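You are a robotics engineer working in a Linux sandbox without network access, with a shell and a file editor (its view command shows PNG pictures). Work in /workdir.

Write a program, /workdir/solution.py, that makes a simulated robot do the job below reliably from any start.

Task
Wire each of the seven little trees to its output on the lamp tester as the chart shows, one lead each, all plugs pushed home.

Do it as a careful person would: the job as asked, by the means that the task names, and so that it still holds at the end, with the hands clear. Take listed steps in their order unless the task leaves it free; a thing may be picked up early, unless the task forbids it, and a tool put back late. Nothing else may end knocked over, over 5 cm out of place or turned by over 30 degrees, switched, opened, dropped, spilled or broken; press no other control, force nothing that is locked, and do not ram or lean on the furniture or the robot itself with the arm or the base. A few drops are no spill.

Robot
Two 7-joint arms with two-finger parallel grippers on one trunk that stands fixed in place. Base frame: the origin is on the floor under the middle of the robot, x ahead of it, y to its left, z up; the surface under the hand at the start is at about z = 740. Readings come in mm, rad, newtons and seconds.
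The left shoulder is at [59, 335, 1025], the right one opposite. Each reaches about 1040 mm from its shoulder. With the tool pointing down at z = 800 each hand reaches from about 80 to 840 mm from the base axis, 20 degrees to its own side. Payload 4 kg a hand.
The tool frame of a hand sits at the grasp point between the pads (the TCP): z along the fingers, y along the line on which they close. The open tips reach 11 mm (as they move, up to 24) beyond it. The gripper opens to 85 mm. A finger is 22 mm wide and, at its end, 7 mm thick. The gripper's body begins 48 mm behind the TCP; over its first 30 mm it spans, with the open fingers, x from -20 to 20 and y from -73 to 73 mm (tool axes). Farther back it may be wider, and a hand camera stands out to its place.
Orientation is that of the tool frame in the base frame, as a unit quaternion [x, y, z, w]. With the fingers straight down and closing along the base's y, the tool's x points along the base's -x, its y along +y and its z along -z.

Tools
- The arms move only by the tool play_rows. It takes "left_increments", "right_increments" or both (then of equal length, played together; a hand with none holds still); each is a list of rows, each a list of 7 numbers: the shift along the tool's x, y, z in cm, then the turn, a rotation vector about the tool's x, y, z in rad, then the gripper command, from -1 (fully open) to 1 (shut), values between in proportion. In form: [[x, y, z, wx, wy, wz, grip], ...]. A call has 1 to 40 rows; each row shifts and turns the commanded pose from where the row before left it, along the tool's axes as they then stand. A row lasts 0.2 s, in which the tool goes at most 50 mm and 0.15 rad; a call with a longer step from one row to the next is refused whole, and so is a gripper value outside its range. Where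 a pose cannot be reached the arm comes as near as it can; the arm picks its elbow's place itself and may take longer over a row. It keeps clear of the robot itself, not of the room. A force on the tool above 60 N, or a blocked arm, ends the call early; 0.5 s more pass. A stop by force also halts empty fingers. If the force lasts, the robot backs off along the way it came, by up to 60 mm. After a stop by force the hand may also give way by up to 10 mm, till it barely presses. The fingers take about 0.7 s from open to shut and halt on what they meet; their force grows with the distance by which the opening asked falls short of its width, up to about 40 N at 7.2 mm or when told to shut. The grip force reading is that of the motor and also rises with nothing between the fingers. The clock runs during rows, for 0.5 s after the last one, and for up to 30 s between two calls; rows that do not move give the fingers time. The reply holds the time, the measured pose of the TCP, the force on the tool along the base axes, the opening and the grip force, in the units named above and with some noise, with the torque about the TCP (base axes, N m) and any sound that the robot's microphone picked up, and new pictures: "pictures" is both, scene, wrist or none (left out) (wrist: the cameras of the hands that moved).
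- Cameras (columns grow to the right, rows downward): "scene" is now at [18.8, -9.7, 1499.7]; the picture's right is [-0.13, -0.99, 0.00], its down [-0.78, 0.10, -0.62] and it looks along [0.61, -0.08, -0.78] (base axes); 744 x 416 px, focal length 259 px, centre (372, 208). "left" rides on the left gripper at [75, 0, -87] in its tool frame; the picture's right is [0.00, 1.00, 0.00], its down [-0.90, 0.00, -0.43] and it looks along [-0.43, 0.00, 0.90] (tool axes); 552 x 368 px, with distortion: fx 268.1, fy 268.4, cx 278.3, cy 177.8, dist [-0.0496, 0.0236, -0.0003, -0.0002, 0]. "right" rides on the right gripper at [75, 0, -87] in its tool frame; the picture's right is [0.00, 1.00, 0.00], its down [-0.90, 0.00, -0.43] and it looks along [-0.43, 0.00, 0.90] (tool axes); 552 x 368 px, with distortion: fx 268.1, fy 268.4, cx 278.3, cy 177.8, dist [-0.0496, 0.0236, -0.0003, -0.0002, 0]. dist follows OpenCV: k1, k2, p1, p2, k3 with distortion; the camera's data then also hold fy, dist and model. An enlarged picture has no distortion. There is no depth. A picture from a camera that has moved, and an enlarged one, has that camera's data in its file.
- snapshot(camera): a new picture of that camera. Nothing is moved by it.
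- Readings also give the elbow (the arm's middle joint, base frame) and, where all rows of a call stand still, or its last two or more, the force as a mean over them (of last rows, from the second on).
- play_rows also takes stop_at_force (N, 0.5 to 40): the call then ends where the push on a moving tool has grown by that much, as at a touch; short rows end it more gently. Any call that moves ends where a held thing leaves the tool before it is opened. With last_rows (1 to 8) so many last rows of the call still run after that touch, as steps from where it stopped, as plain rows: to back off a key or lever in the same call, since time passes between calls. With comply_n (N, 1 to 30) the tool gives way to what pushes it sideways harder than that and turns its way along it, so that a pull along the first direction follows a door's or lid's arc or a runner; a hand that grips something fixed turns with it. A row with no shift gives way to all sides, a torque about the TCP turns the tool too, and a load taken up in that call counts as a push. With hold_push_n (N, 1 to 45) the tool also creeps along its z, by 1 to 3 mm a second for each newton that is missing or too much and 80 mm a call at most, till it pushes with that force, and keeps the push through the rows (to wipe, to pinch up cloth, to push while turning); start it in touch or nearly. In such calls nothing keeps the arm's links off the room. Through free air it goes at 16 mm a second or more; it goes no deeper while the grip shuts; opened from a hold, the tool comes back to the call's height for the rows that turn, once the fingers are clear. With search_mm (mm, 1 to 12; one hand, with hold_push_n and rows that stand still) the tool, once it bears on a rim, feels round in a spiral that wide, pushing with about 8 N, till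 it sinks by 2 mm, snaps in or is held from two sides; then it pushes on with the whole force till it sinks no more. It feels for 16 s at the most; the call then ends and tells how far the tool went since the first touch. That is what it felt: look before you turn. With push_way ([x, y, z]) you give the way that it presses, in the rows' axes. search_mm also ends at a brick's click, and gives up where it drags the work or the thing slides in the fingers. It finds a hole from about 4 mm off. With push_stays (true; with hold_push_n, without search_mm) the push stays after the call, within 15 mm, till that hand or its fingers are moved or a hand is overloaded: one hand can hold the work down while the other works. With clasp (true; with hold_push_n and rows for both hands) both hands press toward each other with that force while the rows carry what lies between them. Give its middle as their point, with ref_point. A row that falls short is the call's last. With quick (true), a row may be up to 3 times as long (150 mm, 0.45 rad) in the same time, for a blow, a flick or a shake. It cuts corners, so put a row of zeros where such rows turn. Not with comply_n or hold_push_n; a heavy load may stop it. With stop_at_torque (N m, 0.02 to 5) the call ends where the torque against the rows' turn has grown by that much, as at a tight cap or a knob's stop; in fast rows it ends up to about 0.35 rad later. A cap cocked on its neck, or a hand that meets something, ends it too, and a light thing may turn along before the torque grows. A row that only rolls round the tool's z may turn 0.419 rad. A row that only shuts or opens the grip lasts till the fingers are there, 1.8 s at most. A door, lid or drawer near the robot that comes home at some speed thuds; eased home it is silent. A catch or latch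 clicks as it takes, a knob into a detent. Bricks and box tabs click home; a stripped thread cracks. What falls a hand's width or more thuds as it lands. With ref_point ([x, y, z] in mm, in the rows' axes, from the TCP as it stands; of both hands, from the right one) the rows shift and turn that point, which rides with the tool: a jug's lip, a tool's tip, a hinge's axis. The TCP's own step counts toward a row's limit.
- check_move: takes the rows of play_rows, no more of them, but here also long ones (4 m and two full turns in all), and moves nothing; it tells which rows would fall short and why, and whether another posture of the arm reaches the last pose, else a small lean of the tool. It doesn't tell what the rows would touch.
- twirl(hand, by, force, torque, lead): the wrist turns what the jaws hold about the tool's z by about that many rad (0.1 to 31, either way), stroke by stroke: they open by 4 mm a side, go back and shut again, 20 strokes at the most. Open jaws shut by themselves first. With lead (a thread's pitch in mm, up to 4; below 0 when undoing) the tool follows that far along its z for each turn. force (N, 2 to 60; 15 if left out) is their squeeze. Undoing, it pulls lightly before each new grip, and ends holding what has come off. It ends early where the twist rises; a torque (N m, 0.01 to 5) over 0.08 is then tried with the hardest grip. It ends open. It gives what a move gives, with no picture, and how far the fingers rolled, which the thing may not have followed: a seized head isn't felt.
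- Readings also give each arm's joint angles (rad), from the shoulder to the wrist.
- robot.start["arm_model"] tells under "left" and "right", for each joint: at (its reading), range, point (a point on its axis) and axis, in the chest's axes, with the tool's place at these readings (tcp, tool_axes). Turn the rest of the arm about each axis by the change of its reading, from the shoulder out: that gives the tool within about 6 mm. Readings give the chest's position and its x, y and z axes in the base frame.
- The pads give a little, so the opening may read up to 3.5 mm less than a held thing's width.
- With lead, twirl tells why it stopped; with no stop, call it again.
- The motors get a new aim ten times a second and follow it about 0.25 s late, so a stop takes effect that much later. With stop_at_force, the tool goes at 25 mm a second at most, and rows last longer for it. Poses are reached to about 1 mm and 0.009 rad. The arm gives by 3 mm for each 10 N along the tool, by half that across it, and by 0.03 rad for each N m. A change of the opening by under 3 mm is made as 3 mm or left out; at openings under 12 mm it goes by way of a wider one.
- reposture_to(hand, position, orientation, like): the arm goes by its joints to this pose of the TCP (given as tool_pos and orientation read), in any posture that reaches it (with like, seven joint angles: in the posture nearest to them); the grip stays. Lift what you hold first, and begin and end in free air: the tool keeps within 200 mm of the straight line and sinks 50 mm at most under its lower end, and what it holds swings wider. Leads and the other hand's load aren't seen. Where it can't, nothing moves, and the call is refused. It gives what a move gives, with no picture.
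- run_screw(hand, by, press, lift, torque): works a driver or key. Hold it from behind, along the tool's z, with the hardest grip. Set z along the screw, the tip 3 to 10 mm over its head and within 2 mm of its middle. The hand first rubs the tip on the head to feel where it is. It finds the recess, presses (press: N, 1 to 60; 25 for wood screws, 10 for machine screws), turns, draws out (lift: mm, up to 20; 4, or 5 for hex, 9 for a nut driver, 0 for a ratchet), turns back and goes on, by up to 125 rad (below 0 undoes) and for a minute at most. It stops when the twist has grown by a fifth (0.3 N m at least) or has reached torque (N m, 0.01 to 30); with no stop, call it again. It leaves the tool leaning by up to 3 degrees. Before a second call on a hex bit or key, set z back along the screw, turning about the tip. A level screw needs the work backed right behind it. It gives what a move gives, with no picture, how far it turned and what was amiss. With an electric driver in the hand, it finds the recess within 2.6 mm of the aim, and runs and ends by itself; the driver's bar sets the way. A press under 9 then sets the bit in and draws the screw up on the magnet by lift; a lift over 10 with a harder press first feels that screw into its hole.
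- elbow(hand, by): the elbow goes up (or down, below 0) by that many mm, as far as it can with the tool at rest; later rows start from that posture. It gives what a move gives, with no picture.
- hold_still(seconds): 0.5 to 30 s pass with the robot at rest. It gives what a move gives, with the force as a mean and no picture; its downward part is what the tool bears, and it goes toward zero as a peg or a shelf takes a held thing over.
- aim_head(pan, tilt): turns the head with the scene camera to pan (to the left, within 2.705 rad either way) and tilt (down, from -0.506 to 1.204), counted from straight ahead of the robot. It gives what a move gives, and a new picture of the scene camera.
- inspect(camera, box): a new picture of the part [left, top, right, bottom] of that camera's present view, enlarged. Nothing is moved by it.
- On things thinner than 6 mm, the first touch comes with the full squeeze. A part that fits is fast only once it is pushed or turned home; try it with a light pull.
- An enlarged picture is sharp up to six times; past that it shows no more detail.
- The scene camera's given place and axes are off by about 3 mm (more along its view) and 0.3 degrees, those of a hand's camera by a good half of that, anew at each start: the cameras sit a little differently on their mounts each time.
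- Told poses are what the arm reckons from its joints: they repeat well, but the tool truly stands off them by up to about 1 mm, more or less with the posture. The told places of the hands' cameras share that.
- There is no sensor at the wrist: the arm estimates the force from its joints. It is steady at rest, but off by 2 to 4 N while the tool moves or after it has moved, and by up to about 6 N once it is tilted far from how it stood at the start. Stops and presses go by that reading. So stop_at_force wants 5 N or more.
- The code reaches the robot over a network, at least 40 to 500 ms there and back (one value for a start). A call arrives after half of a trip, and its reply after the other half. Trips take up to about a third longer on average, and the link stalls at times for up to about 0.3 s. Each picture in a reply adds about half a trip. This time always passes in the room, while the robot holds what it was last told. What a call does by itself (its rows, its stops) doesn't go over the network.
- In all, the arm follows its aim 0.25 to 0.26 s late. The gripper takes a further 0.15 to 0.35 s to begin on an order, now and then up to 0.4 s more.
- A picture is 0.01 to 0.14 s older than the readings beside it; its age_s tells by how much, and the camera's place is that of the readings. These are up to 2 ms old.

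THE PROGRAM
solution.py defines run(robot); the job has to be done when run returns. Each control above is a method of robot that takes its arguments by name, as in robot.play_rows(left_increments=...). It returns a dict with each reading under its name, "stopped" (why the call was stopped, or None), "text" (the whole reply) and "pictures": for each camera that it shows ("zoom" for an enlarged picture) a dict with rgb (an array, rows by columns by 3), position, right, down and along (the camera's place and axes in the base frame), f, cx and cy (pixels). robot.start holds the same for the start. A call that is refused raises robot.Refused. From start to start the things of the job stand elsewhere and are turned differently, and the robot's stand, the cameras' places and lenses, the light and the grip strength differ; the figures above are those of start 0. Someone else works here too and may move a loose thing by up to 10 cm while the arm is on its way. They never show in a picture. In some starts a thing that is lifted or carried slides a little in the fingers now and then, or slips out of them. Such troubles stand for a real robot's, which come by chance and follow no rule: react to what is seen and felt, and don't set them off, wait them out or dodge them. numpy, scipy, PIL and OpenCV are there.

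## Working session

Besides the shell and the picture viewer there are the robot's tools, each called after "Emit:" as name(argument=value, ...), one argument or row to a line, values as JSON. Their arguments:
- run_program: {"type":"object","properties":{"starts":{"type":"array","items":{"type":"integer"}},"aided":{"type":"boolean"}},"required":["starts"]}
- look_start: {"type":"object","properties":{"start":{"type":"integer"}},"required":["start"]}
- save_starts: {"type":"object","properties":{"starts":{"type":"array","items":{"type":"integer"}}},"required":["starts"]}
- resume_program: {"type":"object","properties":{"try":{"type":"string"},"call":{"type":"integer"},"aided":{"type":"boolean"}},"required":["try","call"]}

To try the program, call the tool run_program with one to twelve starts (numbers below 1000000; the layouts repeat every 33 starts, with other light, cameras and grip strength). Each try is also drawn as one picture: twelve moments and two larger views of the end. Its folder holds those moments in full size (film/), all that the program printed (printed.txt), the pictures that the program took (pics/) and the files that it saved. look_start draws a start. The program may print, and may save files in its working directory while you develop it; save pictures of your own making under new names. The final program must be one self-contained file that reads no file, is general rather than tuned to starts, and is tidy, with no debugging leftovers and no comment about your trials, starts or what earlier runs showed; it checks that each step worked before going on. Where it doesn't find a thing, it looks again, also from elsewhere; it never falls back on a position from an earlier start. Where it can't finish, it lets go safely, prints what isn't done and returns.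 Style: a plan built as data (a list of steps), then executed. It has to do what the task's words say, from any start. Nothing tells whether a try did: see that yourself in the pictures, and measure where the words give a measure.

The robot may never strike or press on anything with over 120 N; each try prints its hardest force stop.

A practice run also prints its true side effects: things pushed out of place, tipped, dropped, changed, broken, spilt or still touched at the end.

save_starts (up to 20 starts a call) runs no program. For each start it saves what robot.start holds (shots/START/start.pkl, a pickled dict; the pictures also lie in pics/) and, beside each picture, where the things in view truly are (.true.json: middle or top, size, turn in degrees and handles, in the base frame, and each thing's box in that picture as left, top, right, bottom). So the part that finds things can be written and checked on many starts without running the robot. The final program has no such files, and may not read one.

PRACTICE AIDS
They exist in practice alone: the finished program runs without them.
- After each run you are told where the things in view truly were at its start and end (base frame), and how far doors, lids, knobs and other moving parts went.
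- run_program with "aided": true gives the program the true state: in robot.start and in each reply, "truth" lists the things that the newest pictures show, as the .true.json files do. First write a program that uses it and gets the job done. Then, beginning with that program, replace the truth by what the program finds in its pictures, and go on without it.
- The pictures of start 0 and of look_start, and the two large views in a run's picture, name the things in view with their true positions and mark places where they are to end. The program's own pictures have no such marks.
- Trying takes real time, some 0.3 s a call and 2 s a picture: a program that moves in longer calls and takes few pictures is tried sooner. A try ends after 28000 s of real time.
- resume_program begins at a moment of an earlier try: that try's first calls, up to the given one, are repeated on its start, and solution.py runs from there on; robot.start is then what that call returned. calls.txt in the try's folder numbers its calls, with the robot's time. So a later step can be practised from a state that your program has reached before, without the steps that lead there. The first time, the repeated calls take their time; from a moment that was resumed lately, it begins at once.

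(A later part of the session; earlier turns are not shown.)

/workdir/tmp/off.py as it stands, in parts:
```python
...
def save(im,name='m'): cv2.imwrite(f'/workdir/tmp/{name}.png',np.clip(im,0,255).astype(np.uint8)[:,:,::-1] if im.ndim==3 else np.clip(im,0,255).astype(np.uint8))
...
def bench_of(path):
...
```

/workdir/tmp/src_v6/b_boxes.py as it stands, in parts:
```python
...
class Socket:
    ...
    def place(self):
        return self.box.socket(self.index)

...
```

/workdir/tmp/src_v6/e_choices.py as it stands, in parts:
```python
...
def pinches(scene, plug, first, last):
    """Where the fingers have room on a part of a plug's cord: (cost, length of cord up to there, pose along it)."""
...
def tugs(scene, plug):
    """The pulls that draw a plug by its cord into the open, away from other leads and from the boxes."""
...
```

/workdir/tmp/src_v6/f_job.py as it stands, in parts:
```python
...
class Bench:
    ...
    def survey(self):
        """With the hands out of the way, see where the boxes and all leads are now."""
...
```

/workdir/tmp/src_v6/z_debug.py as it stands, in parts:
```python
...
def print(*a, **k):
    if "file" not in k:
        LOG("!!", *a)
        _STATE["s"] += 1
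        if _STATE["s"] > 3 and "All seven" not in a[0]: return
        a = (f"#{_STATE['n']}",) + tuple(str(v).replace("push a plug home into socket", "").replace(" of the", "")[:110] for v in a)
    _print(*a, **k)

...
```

View /workdir/tmp/m.png

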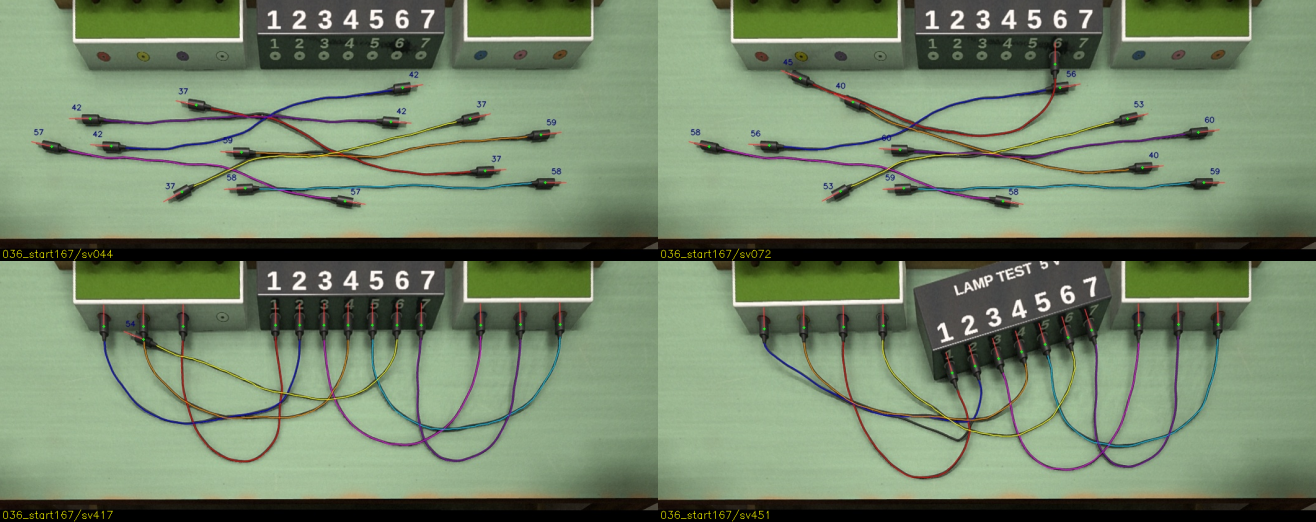

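```bash
cd /workdir/tmp; cat > land2.py <<'X'
import sys,re,glob,numpy as np,cv2
nums=lambda s:[float(v) for v in re.findall(r'-?\d+\.?\d*(?:e-?\d+)?',s)]
rows=[]
for d in sorted(sum((glob.glob('/workdir/runs/'+a+'*') for a in sys.argv[1:]),[])):
    land=None
    M={int(l.split()[0]):l for l in open(d+'/moves.txt')}
    for l in open(d+'/log.txt'):
        m=re.match(r'#(\d+) (\d+)s (\S+) ?(.*)',l)
        if not m: continue
        n,t,k,r=m.groups()
        if k=='survey': v=nums(r); face=v[1]; ty=v[2]
        if k in('!!','pull'): land=None
        if k=='first':
            land=nums(r.split(' to ')[1]); g=nums(r.split('[')[1].split(' to ')[0]); o=int(r.split()[1]); side=1 if 'left' in r else -1; n0=int(n)
        elif k=='second' and land:
            v=nums(r.split('[')[1])
            T=[(float(M[i].split()[1]),nums(M[i].split('[')[1])) for i in range(n0,int(n)) if i in M and nums(M[i].split('[')[1])[2]>1100]
            oy=ty+38*(4-o); top,over,trail=T[0],T[-2],T[-1]
            rows.append((int(d.split('start')[1]),o,side,face,face-g[0],side*(g[1]-oy),face-land[0],side*(land[1]-oy),face-v[0],side*(v[1]-oy),side*v[3],side*(over[1][1]-top[1][1]),over[1][0]-top[1][0],over[0]-top[0],side*(over[1][1]-oy),face-over[1][0],'None' in r))
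            land=None
A=np.array(rows,float); np.save('land.npy',A)
names='start o side face fd fy pd py gd gy yaw ty tx dur hy hd none'.split(); C={n:A[:,i] for i,n in enumerate(names)}
im=np.full((620,1260,3),255,np.uint8)
def plot(k,x,y):
    X,Y=C[x] if isinstance(x,str) else x[1],C[y] if isinstance(y,str) else y[1]; ox,oy=420*(k%3)+40,310*(k//3)+10
    px=lambda a,b:(int(ox+360*(a-X.min())/np.ptp(X)),int(oy+260-260*(b-Y.min())/np.ptp(Y)))
    for a,b,s,nn in zip(X,Y,C['side'],C['none']): cv2.circle(im,px(a,b),4 if nn else 2,(0,160,0) if nn else (0,0,255) if s>0 else (255,0,0),-1)
    nm=lambda v:v if isinstance(v,str) else v[0]
    cv2.putText(im,'x=%s %.0f..%.0f y=%s %.0f..%.0f'%(nm(x),X.min(),X.max(),nm(y),Y.min(),Y.max()),(ox,oy+285),0,.45,(0,0,0),1)
    cv2.rectangle(im,(ox,oy),(ox+360,oy+260),(180,180,180))
dr=('drift',C['pd']-C['gd'])
plot(0,'py','gy'); plot(1,'gy',dr); plot(2,'ty','gy'); plot(3,'pd','gd'); plot(4,'dur','gy'); plot(5,'hy','gy')
cv2.imwrite('m.png',im); print(len(A),'taut',(C['gy']>385).mean(),'nograsp',C['none'].sum())
print(A[C['none']>0][:,[0,1,6,7,8,9,10]].round(1).tolist())
X
python land2.py 028 030 033 034 036
cat > t25.py <<'X'
from off import *
core.LOG=lambda *a:None
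b=bench_of('036_start167/sv072.pkl'); s=b.survey()
plug=[p for p in s.plugs if p.socket][0].partner
print(len(plug.cord),plug.cord[-1])
P=list(pinches(s,plug,28,441)); print([(round(c),l,p.place[:2].round().tolist(),round(float(p.yaw),1),round(np.linalg.norm((p.place-plug.cord[-1])[:2]))) for c,l,p in P])
print(len(list(tugs(s,plug))))
X
python t25.py
```

```text
368 taut 0.27717391304347827 nograsp 12.0
[[1026.0, 3.0, 120.4, 401.1, -2.8, 419.0, 1.3], [33014.0, 4.0, 130.3, 392.2, 99.8, 343.5, 1.1], [660019.0, 3.0, 129.9, 391.5, 0.0, 401.7, 1.3], [68.0, 6.0, 130.2, 336.1, 127.3, 307.6, 1.3], [138.0, 6.0, 150.2, 326.2, 179.8, 328.1, 1.6], [139.0, 6.0, 130.2, 305.0, 133.1, 340.8, 1.5], [142.0, 6.0, 139.9, 346.4, 112.9, 376.6, 1.3], [150.0, 4.0, 129.8, 345.3, 151.9, 353.8, 1.5], [167.0, 6.0, 120.4, 350.5, 18.2, 405.7, 1.2], [172.0, 6.0, 130.1, 310.5, 150.6, 294.3, 1.6], [178.0, 3.0, 90.1, 340.3, 20.3, 408.8, 1.3], [183.0, 6.0, 149.9, 343.4, 172.4, 342.8, 1.6]]
66 [ 583.32 -161.57  742.  ]
[(0, 28.0, [563.0, 206.0], -1.9, 368), (20, 35.0, [561.0, 200.0], -1.9, 362), (23, 259.0, [492.0, -14.0], -1.7, 173), (20, 266.0, [491.0, -21.0], -1.7, 168), (16, 273.0, [490.0, -28.0], -1.6, 163), (11, 280.0, [490.0, -35.0], -1.6, 157), (7, 287.0, [490.0, -42.0], -1.6, 151), (1, 294.0, [490.0, -49.0], -1.5, 146), (0, 301.0, [491.0, -56.0], -1.5, 140), (0, 308.0, [492.0, -63.0], -1.4, 134), (0, 315.0, [493.0, -70.0], -1.4, 129), (0, 322.0, [494.0, -77.0], -1.4, 123), (0, 329.0, [496.0, -84.0], -1.3, 117), (0, 336.0, [498.0, -91.0], -1.3, 111), (0, 343.0, [499.0, -98.0], -1.2, 106), (0, 350.0, [502.0, -104.0], -1.1, 100), (0, 357.0, [506.0, -110.0], -1.0, 93), (0, 364.0, [510.0, -116.0], -0.9, 87), (0, 371.0, [514.0, -121.0], -0.9, 80), (0, 378.0, [518.0, -127.0], -0.9, 74), (0, 385.0, [522.0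, -133.0], -0.9, 67), (0, 392.0, [527.0, -138.0], -0.8, 61), (0, 399.0, [532.0, -143.0], -0.7, 55), (5, 406.0, [537.0, -148.0], -0.7, 48)]
34
```

View /workdir/tmp/m.png

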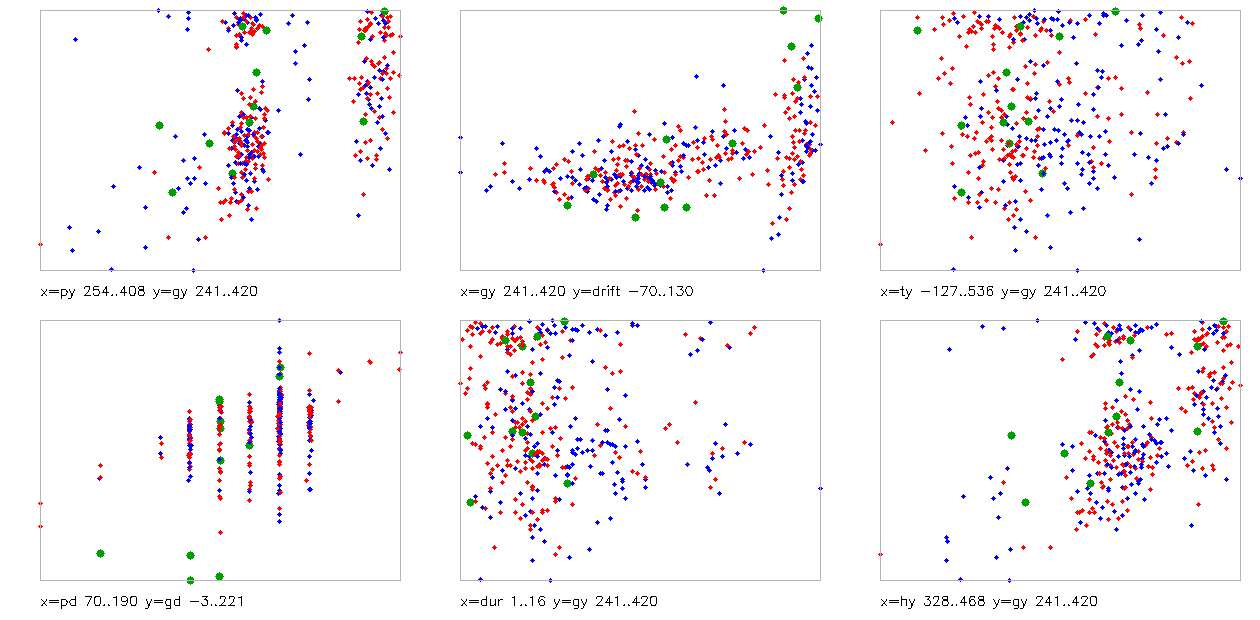

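```bash
cd /workdir; wc -l src/*.py; cat build.sh; cat src/a_head.py src/b_boxes.py
```

```text
  162 src/a_head.py
  239 src/b_boxes.py
  221 src/c_leads.py
  236 src/d_hands.py
  355 src/e_choices.py
  413 src/f_job.py
   91 src/z_debug.py
 1717 total
#!/bin/bash
# build.sh [steps] [snaps] [run/svNNN]  -> development build
cd /workdir; cat src/[a-z]_*.py > solution.py; echo "STEPS, SNAPS = ${1:-99}, ${2:-0}" >> solution.py
[ -n "$3" ] && python - "$3" >> solution.py <<'X'
import sys,pickle,zlib,base64,numpy as np
d=pickle.load(open('runs/'+sys.argv[1]+'.pkl','rb')); del d['cams']; d['head']={k:v for k,v in d['head'].items() if k!='rgb'}
for b in d['boxes']: b['looks']=b['looks'].round().astype(np.uint8)
print('RESUME = "%s"'%base64.b64encode(zlib.compress(pickle.dumps(d))).decode())
X
python -m pyflakes solution.py 2>/dev/null; python -c "import ast;ast.parse(open('solution.py').read())"
"""Wire each little tree to its output on the lamp tester, as the chart shows.

The head camera finds the boxes, reads the chart and follows every cord from plug to
plug. The hands move one plug at a time, aim by their own cameras and push until the
plug snaps home. Lengths are in mm, angles in rad. A yaw is the way in which a pin points.
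"""
from dataclasses import dataclass, field, replace
from functools import cached_property, lru_cache
from itertools import combinations, cycle

import cv2
import numpy as np
from scipy import ndimage
from scipy.optimize import linear_sum_assignment
from scipy.spatial import cKDTree
from scipy.spatial.transform import Rotation

# The things of the job. Places along a plug count from the middle of its body.
TABLE = 740.0
PLUG_RADIUS, CORD_RADIUS = 7.0, 2.0
PLUG_Z = TABLE + PLUG_RADIUS
CORD_Z = TABLE + CORD_RADIUS
SOCKET_Z = TABLE + 30.0
RING_RADIUS = 8.0
BODY_END, PIN_END, CONE_END = 13.0, 27.0, -23.0
CORD_LENGTH, CORD_STRIDE, LONE_CORD = 441.0, 7.0, 260.0
TROUGH_TOP, TREE_TOP = TABLE + 55.0, TABLE + 165.0
LEADS_DEPTH = 320.0
LEADS_HALF_WIDTH = 600.0

# The hands. Heights are those of the grasp point between the pads.
FINGER_TIPS, FINGER_WIDTH, FINGER_THICKNESS = 24.0, 22.0, 7.0
GRASP_Z = TABLE + FINGER_TIPS + 1.0
CARRY_Z = TABLE + 78.0
HOVER_Z = TABLE + 110.0
HOIST_Z, TRAIL_Z = TABLE + 530.0, TABLE + 410.0
TRAIL_LENGTH, TRAIL_SLIDE, TRAIL_ROLL, LAID_LENGTH = 230.0, 75.0, 25.0, 355.0
UPPER_ARM, FOREARM, WRIST_TO_TOOL = 421.0, 314.0, 310.0
HOME_POSTURE = [-0.9, 0.25, -0.6, 1.8, 0.2, 1.1, 1.8]
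PUSH_RESERVE = 32.0
GRIP_AT, BEHIND_PLUG = -10.0, -42.0
WIDE, OPEN, PINCH, FORK, SHUT = 85.0, 21.0, 13.0, 9.0, 0.0

HEAD_ANGLES = [(0, 0.85), (0.15, 0.75), (-0.15, 0.95), (0.4, 0.85), (-0.4, 0.85)]
TRIES, ROUNDS = 4, 3

UP = np.array([0.0, 0.0, 1.0])


class Mishap(Exception):
    """A step did not go as it should; it may be tried again after a new look."""


# ---------------------------------------------------------------- geometry and pictures

def ahead(yaw):
    return np.array([np.cos(yaw), np.sin(yaw), 0.0])


def leftward(yaw):
    return ahead(yaw + np.pi / 2)


def wrap(angle):
    return (angle + np.pi) % (2 * np.pi) - np.pi


def at_height(point, z):
    return np.array([point[0], point[1], z], float)


def local(points, origin, yaw):
    """Level coordinates (ahead, leftward) of points in a frame that stands at origin."""
    frame = np.array([ahead(yaw)[:2], leftward(yaw)[:2]])
    return (np.asarray(points)[..., :2] - origin[:2]) @ frame.T


def project(cam, points):
    """Pixels (column, row) of base-frame points."""
    axes = np.array([cam["right"], cam["down"], cam["along"]], np.float32)
    q = (np.asarray(points, np.float32) - np.asarray(cam["position"], np.float32)) @ axes.T
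    depth = np.maximum(q[..., 2], 1.0)
    x, y = q[..., 0] / depth, q[..., 1] / depth
    if "dist" in cam:
        k1, k2, p1, p2, k3 = (float(k) for k in cam["dist"])
        r2 = np.minimum(x * x + y * y, 4.0)
        gain = 1 + r2 * (k1 + r2 * (k2 + r2 * k3))
        x, y = (x * gain + 2 * p1 * x * y + p2 * (r2 + 2 * x * x),
                y * gain + 2 * p2 * x * y + p1 * (r2 + 2 * y * y))
    return np.stack([cam["cx"] + cam["f"] * x, cam["cy"] + cam.get("fy", cam["f"]) * y], -1)


def slide_to_height(points, eye, z):
    """Where the lines of sight from eye through points meet the height z."""
    rays = np.asarray(points, float) - eye
    return eye + rays * ((z - eye[2]) / rays[..., 2:])


class View:
    """A plane as some pictures show it: pixel (row, col) is origin + row*down + col*right."""

    def __init__(self, cams, origin, down, right, shape):
        self.origin, self.down, self.right = origin, down, right
        self.step = np.linalg.norm(right)
        self.eye = np.asarray(cams[0]["position"], float)
        points = self.place(*np.indices(shape, np.float32))
        self.rgb = np.zeros((*shape, 3), np.float32)
        best = np.zeros(shape, np.float32)
        for cam in cams:
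            u, v = np.moveaxis(project(cam, points).astype(np.float32), -1, 0).copy()
            height, width = cam["rgb"].shape[:2]
            margin = np.minimum(np.minimum(u, width - 1 - u), np.minimum(v, height - 1 - v))
            part = cv2.remap(np.asarray(cam["rgb"], np.float32), u, v, cv2.INTER_LINEAR)
            np.copyto(self.rgb, part, where=(margin > best)[..., None])
            best = np.maximum(best, margin)
        self.seen = best > 0

    @classmethod
    def level(cls, cams, origin, yaw, along, across, step=1.0):
        """The level plane through origin, over two ranges of the frame that stands there."""
        corner = origin + along[1] * ahead(yaw) + across[1] * leftward(yaw)
        shape = [int((high - low) / step) + 1 for low, high in (along, across)]
        return cls(cams, corner, -step * ahead(yaw), -step * leftward(yaw), shape)

    @classmethod
    def upright(cls, cams, origin, yaw, half_height, half_width, step):
        """The upright plane through origin that faces a pin with this yaw."""
        corner = origin + half_height * UP + half_width * leftward(yaw)
        shape = [int(2 * half / step) + 1 for half in (half_height, half_width)]
        return cls(cams, corner, -step * UP, -step * leftward(yaw), shape)

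    def place(self, rows, cols):
        return self.origin + np.multiply.outer(rows, self.down) + np.multiply.outer(cols, self.right)

    def pixel(self, points):
        """(rows, cols) of points in the plane; a level plane also takes them without z."""
        n = np.shape(points)[-1]
        offset = points - self.origin[:n]
        return np.array([offset @ axis[:n] / (axis @ axis) for axis in (self.down, self.right)])

    def sample(self, image, points, order=1, outside=0.0):
        return ndimage.map_coordinates(image, self.pixel(points), order=order, cval=outside)


def blur(image, sigma):
    return cv2.GaussianBlur(image, (0, 0), sigma)


def peaks(image, spacing, floor):
    """(rows, cols) of the local maxima above floor."""
    return np.nonzero((image >= cv2.dilate(image, np.ones((spacing, spacing)))) & (image > floor))


def grid(*ranges):
    """All combinations of the values in the ranges, one a row."""
    return np.stack(np.meshgrid(*ranges, indexing="ij"), -1).reshape(-1, len(ranges))


def span(low, high, step):
    return np.arange(low, high + step / 2, step)


# ---------------------------------------------------------------- boxes and their sockets

@dataclass(eq=False)
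class Box:
    """The tester or a trough. Its place is the middle of its row of sockets."""
    name: str
    count: int
    pitch: float
    width: float
    top: float
    has_trees: bool
    depth: float = 100.0
    place: np.ndarray = None
    yaw: float = 0.0
    looks: np.ndarray = None
    steady: bool = False  # it stands against the rail
    filled: set = field(default_factory=set)
    snapped: set = field(default_factory=set)

    def offsets(self):
        return self.pitch * ((self.count - 1) / 2 - np.arange(self.count))

    def socket(self, index):
        return self.place + self.offsets()[index] * leftward(self.yaw)

    def corners(self):
        return np.array([at_height(self.place + a * ahead(self.yaw) + b * leftward(self.yaw), z)
                         for a, b, z in grid([0, self.depth], [-self.width / 2, self.width / 2],
                                             [TABLE, self.top])])

    def holds(self, points, margin):
        """Which points lie in the box or among its trees, or within margin of them."""
        inward, across = np.moveaxis(local(points, self.place, self.yaw), -1, 0)
        top = np.where(self.has_trees & (inward > 35 - margin), TREE_TOP, self.top)
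        return ((inward > -margin) & (inward < self.depth + margin)
                & (abs(across) < self.width / 2 + margin) & (points[..., 2] < top + margin))


@dataclass(frozen=True)
class Socket:
    box: Box
    index: int

    @property
    def place(self):
        return self.box.socket(self.index)

    @property
    def filled(self):
        return self.index in self.box.filled

    @property
    def snapped(self):
        return self.index in self.box.snapped

    def __str__(self):
        return f"socket {self.index + 1} of the {self.box.name}"


def new_boxes():
    return [Box("tester", 7, 38.0, 276.0, TABLE + 70, False),
            Box("long trough", 4, 62.0, 258.0, TROUGH_TOP, True),
            Box("short trough", 3, 62.0, 196.0, TROUGH_TOP, True)]


def ring_map(view):
    """How much each point of an upright view looks like the middle of a socket's ring."""
    step = view.step
    image = blur(np.log(view.rgb + 12), 0.5 / step)
    gx, gy = (cv2.Sobel(image, cv2.CV_32F, *d) / (8 * step) for d in ((1, 0), (0, 1)))
    total = np.zeros(image.shape[:2], np.float32)
    turns = np.linspace(0, np.pi, 8, endpoint=False)
    for turn in turns:
        c, s = float(np.cos(turn)), float(np.sin(turn))
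        radial = np.linalg.norm(c * gx + s * gy, axis=2)
        tangent = np.linalg.norm(c * gy - s * gx, axis=2)
        edge = blur((radial - tangent) / (radial + tangent + 0.06), 0.6 / step)
        for radius, weight in ((RING_RADIUS, 0.7), (2.3, 0.3)):
            for side in (-radius / step, radius / step):
                shift = np.float32([[1, 0, -side * c], [0, 1, -side * s]])
                total += weight * cv2.warpAffine(edge, shift, total.shape[::-1])
    return total / (2 * len(turns))


def ring_scores(view, rings, points):
    """The ring map at points of the sockets' height, seen through the upright view."""
    normal = np.cross(view.down, view.right)
    rays = points - view.eye
    through = view.eye + rays * ((view.origin - view.eye) @ normal / (rays @ normal))[..., None]
    return view.sample(rings, through)


def top_view(cams, box, place, yaw, margin):
    """The front strip of a box's top, as it would look at this place."""
    half = box.width / 2 + 6 + margin
    return View.level(cams, at_height(place, box.top), yaw, (-8 - margin, 42 + margin), (-half, half))


def find_boxes(cams, middle):
    """The three boxes near middle, known by their rows of empty rings; None if one is missing."""
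    view = View.upright(cams, at_height(middle, SOCKET_Z), 0.0, 170, LEADS_HALF_WIDTH, 0.7)
    rings = ring_map(view)
    spots = slide_to_height(view.place(*peaks(rings, 15, 0.22)), view.eye, SOCKET_Z)
    boxes = new_boxes()
    for box in boxes:
        if not len(spots):
            return None
        yaws = span(-0.55, 0.55, 0.005)
        lefts = np.array([leftward(yaw) for yaw in yaws])
        middles = spots[:, None, None] - box.offsets()[:, None, None] * lefts
        sockets = middles[..., None, :] + box.offsets()[:, None] * lefts[:, None]
        scores = ring_scores(view, rings, sockets)
        fit = scores.mean(-1) + 0.3 * scores.min(-1)
        best = np.unravel_index(fit.argmax(), fit.shape)
        if fit[best] < 0.3:
            return None
        near = sockets[best][:, None] + grid(span(-2.5, 2.5, 0.25), span(-2.5, 2.5, 0.25), [0])
        found = near[np.arange(box.count), ring_scores(view, rings, near).argmax(1)]
        left = box.offsets() @ found
        box.place, box.yaw = found.mean(0), np.arctan2(-left[0], left[1])
        box.looks = top_view(cams, box, box.place, box.yaw, 0).rgb
        spots = spots[abs(local(spots, box.place, box.yaw)[:, 1]) > box.width / 2]
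    return boxes


def follow_box(cams, box):
    """Find a box again by the look of its top. Returns False if it is not to be seen."""
    def best_match(place, yaws, margin):
        matches = []
        for yaw in yaws:
            view = top_view(cams, box, place, yaw, margin)
            _, score, _, (col, row) = cv2.minMaxLoc(
                cv2.matchTemplate(view.rgb, box.looks, cv2.TM_CCOEFF_NORMED))
            matches.append((score, place + (row - margin) * view.down + (col - margin) * view.right, yaw))
        return max(matches, key=lambda match: match[0])

    score, place, yaw = best_match(box.place, box.yaw + span(-0.01, 0.01, 0.005), 4)
    if score < 0.93:
        score, place, yaw = best_match(box.place, box.yaw + span(-0.48, 0.48, 0.04), 125)
        score, place, yaw = best_match(place, yaw + span(-0.03, 0.03, 0.005), 6)
    if score < 0.6:
        return False
    box.steady &= np.linalg.norm(place - box.place) < 6 and abs(yaw - box.yaw) < 0.03
    box.place, box.yaw = place, yaw
    return True


def looks_empty(cams, socket):
    """Whether the whole ring of a socket is to be seen."""
    view = View.upright(cams, socket.place, socket.box.yaw, 20, 20, 0.7)
    score = ring_map(view)[23:35, 23:35].max()
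    RINGS.append(round(float(score), 2))
    return score > 0.37

RINGS = []

def ring_colour(cams, socket):
    """The colour of a tree's ring, against the white of its trough."""
    view = View.upright(cams, socket.place, socket.box.yaw, 14, 14, 0.5)
    radius = np.hypot(*(np.indices(view.seen.shape) - 28)) / 2
    return (np.median(view.rgb[(radius > 3.5) & (radius < 6.5)], 0)
            / np.median(view.rgb[(radius > 11) & (radius < 14)], 0))


# ---------------------------------------------------------------- the chart

GLYPHS = {
    1: "..### ##### ..### ..### ..### ..### ..###",
    2: ".###. ##.## ##.## ..##. .##.. ##... #####",
    3: ".###. ##.## ...## ..##. ...## ##.## .###.",
    4: "..##. .###. .###. ##.#. ##.#. ##### ...#.",
    5: "##### ##... ####. ##.## ...## ##.## .###.",
    6: ".###. ##.## ##... ##### ##.## ##.## .###.",
    7: "##### ...## ...## ..##. .##.. .##.. .##..",
}


def blobs_on_paper(rgb, mask):
    """The blobs of a mask that have white paper all round: (middle, points, colour against it)."""
    count, labels, stats, middles = cv2.connectedComponentsWithStats(mask.astype(np.uint8))
    bright = np.percentile(rgb.min(2), 95)
    found = []
    for k in range(1, count):
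        if stats[k, cv2.CC_STAT_AREA] < 100:
            continue
        blob = (labels == k).astype(np.uint8)
        rim = cv2.dilate(blob, np.ones((11, 11))) > cv2.dilate(blob, np.ones((5, 5)))
        paper = np.percentile(rgb[rim], 40, axis=0)
        if paper.min() > 0.65 * bright and paper.min() > 0.75 * paper.max():
            found.append((middles[k], np.argwhere(blob)[:, ::-1], np.median(rgb[blob > 0], 0) / paper))
    return found


def even_row(blobs, count):
    """The heaviest row of so many evenly spaced blobs, from left to right; None if there is none."""
    middles = np.array([blob[0] for blob in blobs]).reshape(-1, 2)
    rows = []
    for first, last in combinations(middles[np.argsort(middles[:, 0])], 2):
        misses = np.linalg.norm(np.linspace(first, last, count)[:, None] - middles, axis=2)
        if misses.min(1).max() < 0.25 * (last[0] - first[0]) / (count - 1):
            rows.append([blobs[k] for k in misses.argmin(1)])
    return max(rows, key=lambda row: min(len(blob[1]) for blob in row), default=None)


def read_chart(cam):
    """The chart's columns as (colour of the tree, number of its output); None if unclear."""
    rgb = blur(np.asarray(cam["rgb"], np.float32) + 1, 0.6)
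    value = rgb.max(2)
    dark = value < 0.55 * cv2.morphologyEx(value, cv2.MORPH_CLOSE, np.ones((25, 25)))
    digits = even_row([blob for blob in blobs_on_paper(rgb, dark) if np.ptp(blob[2]) < 0.12], len(GLYPHS))
    if digits is None:
        return None
    middles = np.array([blob[0] for blob in digits])
    row = (middles[-1] - middles[0]) / (len(digits) - 1)
    pitch = np.linalg.norm(row)

    tinted = cv2.morphologyEx((rgb.min(2) < 0.72 * value).astype(np.uint8), cv2.MORPH_OPEN,
                              np.ones((int(pitch / 4),) * 2))
    discs = {}
    for middle, points, colour in blobs_on_paper(rgb, tinted):
        k = int(np.argmin(abs((middles - middle) @ row)))
        if 0.2 < len(points) / pitch ** 2 < 0.7 and 1.5 < (middles[k] - middle)[1] / pitch < 4:
            discs[k] = middle, colour
    if len(discs) < len(digits) - 1:
        return None
    rises = np.polyfit(list(discs), [middles[k] - discs[k][0] for k in discs], 1)

    glyphs = np.array([[c == "#" for c in text if c != " "] for text in GLYPHS.values()], float)
    likeness = []
    for k, (_, points, _) in enumerate(digits):
        upright = np.linalg.solve(np.array([row, rises[0] * k + rises[1]]).T, points.T)
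        shape = np.histogram2d(upright[1], upright[0], bins=(7, 5))[0].ravel()
        likeness.append([np.corrcoef(shape, glyph)[0, 1] for glyph in glyphs])
    columns, numbers = linear_sum_assignment(-np.array(likeness))
    if np.array(likeness)[columns, numbers].min() < 0.45:
        return None
    return [(discs[k][1] if k in discs else np.ones(3), list(GLYPHS)[n]) for k, n in zip(columns, numbers)]
```

```bash
cd /workdir; cat src/c_leads.py
```

```text
# ---------------------------------------------------------------- plugs and cords

@dataclass(eq=False)
class Plug:
    """An end of a lead, loose on the table or in a socket."""
    place: np.ndarray
    yaw: float
    socket: Socket = None
    doubtful: bool = False
    partner: "Plug" = None
    cord: np.ndarray = None
    sureness: float = 0.0

    @property
    def begun(self):
        """Whether an end of this plug's lead is in a socket."""
        return bool(self.socket or self.partner and self.partner.socket)

    def point(self, along, across=0.0):
        return (self.place + np.multiply.outer(along, ahead(self.yaw))
                + np.multiply.outer(across, leftward(self.yaw)))

    def lies_as(self, other, distance):
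        if self.socket:
            return self.socket == other.socket
        return np.linalg.norm(self.place - other.place) < distance and abs(wrap(self.yaw - other.yaw)) < 0.6


class TableView(View):
    """The table from above, with maps of where it is hidden by cords and by plugs."""

    def mapped(self, boxes):
        behind = np.zeros(self.seen.shape, np.uint8)
        for box in boxes:
            outline = self.pixel(slide_to_height(box.corners(), self.eye, self.origin[2]))[::-1].T
            cv2.fillConvexPoly(behind, cv2.convexHull(np.int32(outline.round())), 1)
        red, green, blue = np.moveaxis(blur(self.rgb + 1, 0.6 / self.step), -1, 0)
        tint = green - (red + blue) / 2
        clear = self.seen & (behind == 0)
        lit = clear & (green >= np.percentile(green[clear], 50))
        bare_tint, bare_green = (self.background(image) for image in (tint, green))
        bare_tint = np.maximum(bare_tint, 1)
        self.light = green / bare_green
        on_table = blur(np.float32(clear & (bare_tint > 0.2 * np.median(tint[lit]))), 1 / self.step)
        self.on_table = on_table > 0.5
        self.cords = np.clip(1 - tint / bare_tint, 0, 1) * self.on_table
        self.grey = np.clip(1 - tint / green / np.median((tint / green)[lit]), 0, 1) * self.seen
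        return self

    def background(self, image):
        size = int(27 / self.step) | 1
        filled = cv2.morphologyEx(blur(image, 1.5 / self.step), cv2.MORPH_CLOSE, np.ones((size, size)))
        return blur(filled, 2 / self.step)

    def outline(self, image, places, yaws, along, across):
        """The mean of a map over points of a plug's outline, for plugs at many places and yaws."""
        axis = np.stack([np.cos(yaws), np.sin(yaws), 0 * yaws], -1)
        side = np.cross(axis, places - self.eye)
        side /= np.linalg.norm(side, axis=-1, keepdims=True)
        a, b = grid(along, across).T[..., None]
        points = places[:, None] + a * axis[:, None] + b * side[:, None]
        return self.sample(image, slide_to_height(points, self.eye, self.origin[2])).mean(-1)

    def body_fit(self, places, yaws):
        inside = self.outline(self.grey, places, yaws, span(-11, 11, 4.4), [-4.5, -1.5, 1.5, 4.5])
        beside = self.outline(self.grey, places, yaws, span(-11, 11, 4.4), [-7.5, 7.5])
        beyond = self.outline(self.grey, places, yaws, [-18, -15, 15, 18], [-5.5, 5.5])
        ends = self.outline(self.grey, places, yaws, [-22, -19, -16, 16, 19, 22], [0])
        return inside - 0.4 * beside - 0.4 * beyond + 0.3 * ends

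    def pin_fit(self, places, yaws):
        """How much the end ahead looks like a pin: bright, thin and without a cord."""
        return (self.outline(self.light, places, yaws, span(17, 23, 2), [-1, 0, 1])
                - self.outline(self.grey, places, yaws, span(15, 19, 2), [-2, 2])
                - self.outline(self.cords, places, yaws, span(31, 43, 3), [-2, 0, 2]))

    def plugs(self):
        """The plugs in the view. One whose pin is not plain is doubtful, and may be listed both ways round."""
        solid = blur(self.grey * self.cords * (self.light < 0.8), 4.5 / self.step)
        found = []
        for place in self.place(*peaks(solid, int(9 / self.step) | 1, 0.33)):
            yaw = 0.0
            for shift, turn in ((4.0, np.pi / 2), (1.5, 0.2), (0.6, 0.06)):
                tries = grid(*[np.linspace(-shift, shift, 5)] * 2, [0], np.linspace(-turn, turn, 13 if turn > 1 else 7))
                fits = self.body_fit(place + tries[:, :3], yaw + tries[:, 3])
                place, yaw = place + tries[fits.argmax(), :3], yaw + tries[fits.argmax(), 3]
            found.append((fits.max(), place, yaw))
        found.sort(key=lambda item: -item[0])
        plugs = []
        for fit, place, yaw in found:
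            apart = [abs(local(place, other.place, other.yaw)) / [20, 11] for other in plugs]
            if fit > np.clip(0.72 * found[0][0], 0.5, 0.68) and all(gap.max() > 1 for gap in apart):
                ways = wrap(np.array([yaw, yaw + np.pi]))
                pins = self.pin_fit(np.array([place, place]), ways)
                plugs += [Plug(place, way, doubtful=pin < -0.35 or np.ptp(pins) < 0.5)
                          for way, pin in zip(ways, pins) if pin > pins.max() - 0.5]
        return plugs


def seated_plug(socket):
    return Plug(socket.place - BODY_END * ahead(socket.box.yaw), socket.box.yaw, socket)


def follow_cords(view, plugs):
    """For each two plugs, the cost and course of the likeliest cord between them.

    The course from a plug to None is the first part of its cord, wherever that may end.
    """
    stride, turns = CORD_STRIDE, np.array([0, -0.06, 0.06, -0.14, 0.14, -0.27, 0.27, -0.45, 0.45, -0.7, 0.7])
    astray = np.where(view.on_table, 3 * (1 - blur(view.cords, 0.8 / view.step) / 0.85).clip(0, 1) ** 2, 1.2)
    tails = np.array([slide_to_height(plug.point(CONE_END), view.eye, view.origin[2]) for plug in plugs])
    tails = tails[:, 0] + 1j * tails[:, 1]
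    yaws = np.array([plug.yaw for plug in plugs])
    seated = np.array([plug.socket is not None for plug in plugs], int)

    source, side = grid(np.arange(len(plugs)), np.arange(-4, 5)).T
    place = tails[source] + 1j * side * np.exp(1j * yaws[source])
    heading, cost = yaws[source] + np.pi, 0.05 * side ** 2
    history = [(place, source)]
    best = np.full((len(plugs), len(plugs)), np.inf)
    ends = {}
    for n in range(1, int((CORD_LENGTH + 90) / stride)):
        before = np.repeat(np.arange(len(place)), len(turns))
        turn = np.tile(turns, len(place))
        source, heading = source[before], heading[before] + turn
        move = stride * np.exp(1j * heading)
        place = place[before] + move
        cost = cost[before] + 9 * turn ** 2
        for point in (place, place - move / 2):
            cost += view.sample(astray, np.stack([point.real, point.imag], -1), outside=1.2) / 2
        least = np.full(len(plugs), np.inf)
        np.minimum.at(least, source, cost)
        keep = np.flatnonzero(cost < least[source] + 9)
        keep = keep[np.argsort(cost[keep])]
        cell = np.int64([source[keep], place[keep].real / 3, place[keep].imag / 2.5, heading[keep] / 0.2]).T
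        keep = keep[np.unique(cell @ [1 << 48, 1 << 32, 1 << 16, 1], return_index=True)[1]]
        keep = keep[np.argsort(cost[keep] - least[source[keep]])[:250 * len(plugs)]]
        source, place, heading, cost = source[keep], place[keep], heading[keep], cost[keep]
        history.append((place, before[keep]))

        for k in np.flatnonzero((cost == least[source]) & (n * stride < LONE_CORD)):
            on_cord = view.sample(astray, np.array([[place[k].real, place[k].imag]]), outside=1.2) < 0.5
            if on_cord and n - ends.get((source[k], None), [0])[0] <= 6:
                ends[source[k], None] = n, k, 0
        gap = (tails - place[:, None]) * np.exp(-1j * yaws)
        for k, target in np.argwhere((abs(gap.real) <= stride) & (abs(gap.imag) < 7)):
            raised = seated[source[k]] + seated[target]
            excess = n * stride + gap[k, target].real - (CORD_LENGTH + 15 * raised)
            total = (cost[k] + 0.1 * gap[k, target].imag ** 2 + 9 * wrap(heading[k] - yaws[target]) ** 2
                     + 0.5 * (excess / (6 + 5 * raised)) ** 2)
            if total < best[source[k], target]:
                best[source[k], target], ends[source[k], target] = total, (n, k, excess)

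    courses = {}
    for pair, (n, k, excess) in ends.items():
        course = []
        for place, before in history[n::-1]:
            course.append([place[k].real, place[k].imag])
            k = before[k]
        courses[pair] = slide_to_height(np.insert(course[::-1], 2, view.origin[2], 1), view.eye, CORD_Z)
        EXCESS[pair] = excess
    return best, courses

EXCESS = {}

def cheapest_pairing(costs, alone):
    """The cheapest way to pair the ends, given what each costs if left alone: (cost, pairs)."""
    @lru_cache(maxsize=None)
    def solve(rest):
        if not rest:
            return 0.0, ()
        options = [(solve(rest[1:])[0] + alone[rest[0]], solve(rest[1:])[1])]
        for k, other in enumerate(rest[1:], 1):
            if costs[rest[0], other] < alone[rest[0]] + alone[other]:
                cost, pairs = solve(rest[1:k] + rest[k + 1:])
                options.append((cost + costs[rest[0], other], pairs + ((rest[0], other),)))
        return min(options)

    return solve(tuple(range(len(costs))))


def pair_plugs(view, plugs, wired, earlier):
    """Give each plug its partner, its cord and how sure that is.

    Wired are the sockets that belong together; pairs among the earlier plugs count where they still lie.
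    Returns the plugs without those lone ones that are doubtful or have no cord.
    """
    if not plugs:
        return []
    alone = [6.0 if plug.doubtful else 26.0 for plug in plugs]
    one_way, courses = follow_cords(view, plugs)
    costs = np.minimum(one_way, one_way.T)
    np.fill_diagonal(costs, np.inf)
    former = [next((old for old in earlier if old.sureness > 10 and plug.lies_as(old, 18)), None) for plug in plugs]
    for i, j in combinations(range(len(plugs)), 2):
        if former[i] and former[j] and former[i].partner is former[j]:
            costs[i, j] = costs[j, i] = min(costs[i, j], 40) - 12
    index = {plug.socket: k for k, plug in enumerate(plugs) if plug.socket}
    for i, j in combinations(index.values(), 2):
        costs[i, j] = costs[j, i] = np.inf
    for i, j in ((index[a], index[b]) for a, b in wired if a in index and b in index):
        costs[[i, j]] = costs[:, [i, j]] = np.inf
        costs[i, j] = costs[j, i] = 0
    for k, plug in enumerate(plugs):
        plug.cord = courses.get((k, None), plug.point([CONE_END]))
    total, pairs = cheapest_pairing(costs, alone)
    for i, j in pairs:
        without = costs.copy()
        without[i, j] = without[j, i] = np.inf
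        sureness = cheapest_pairing(without, alone)[0] - total
        if one_way[j, i] < one_way[i, j]:
            i, j = j, i
        course = courses.get((i, j))
        for plug, partner, order in ((plugs[i], plugs[j], 1), (plugs[j], plugs[i], -1)):
            plug.partner, plug.sureness = partner, sureness
            if one_way[i, j] < 60:
                plug.cord = course[::order]
            plug.cost, plug.excess = one_way[i, j], EXCESS.get((i, j))
    return [plug for plug in plugs if plug.socket or plug.partner or len(plug.cord) > 6 and not plug.doubtful]
```

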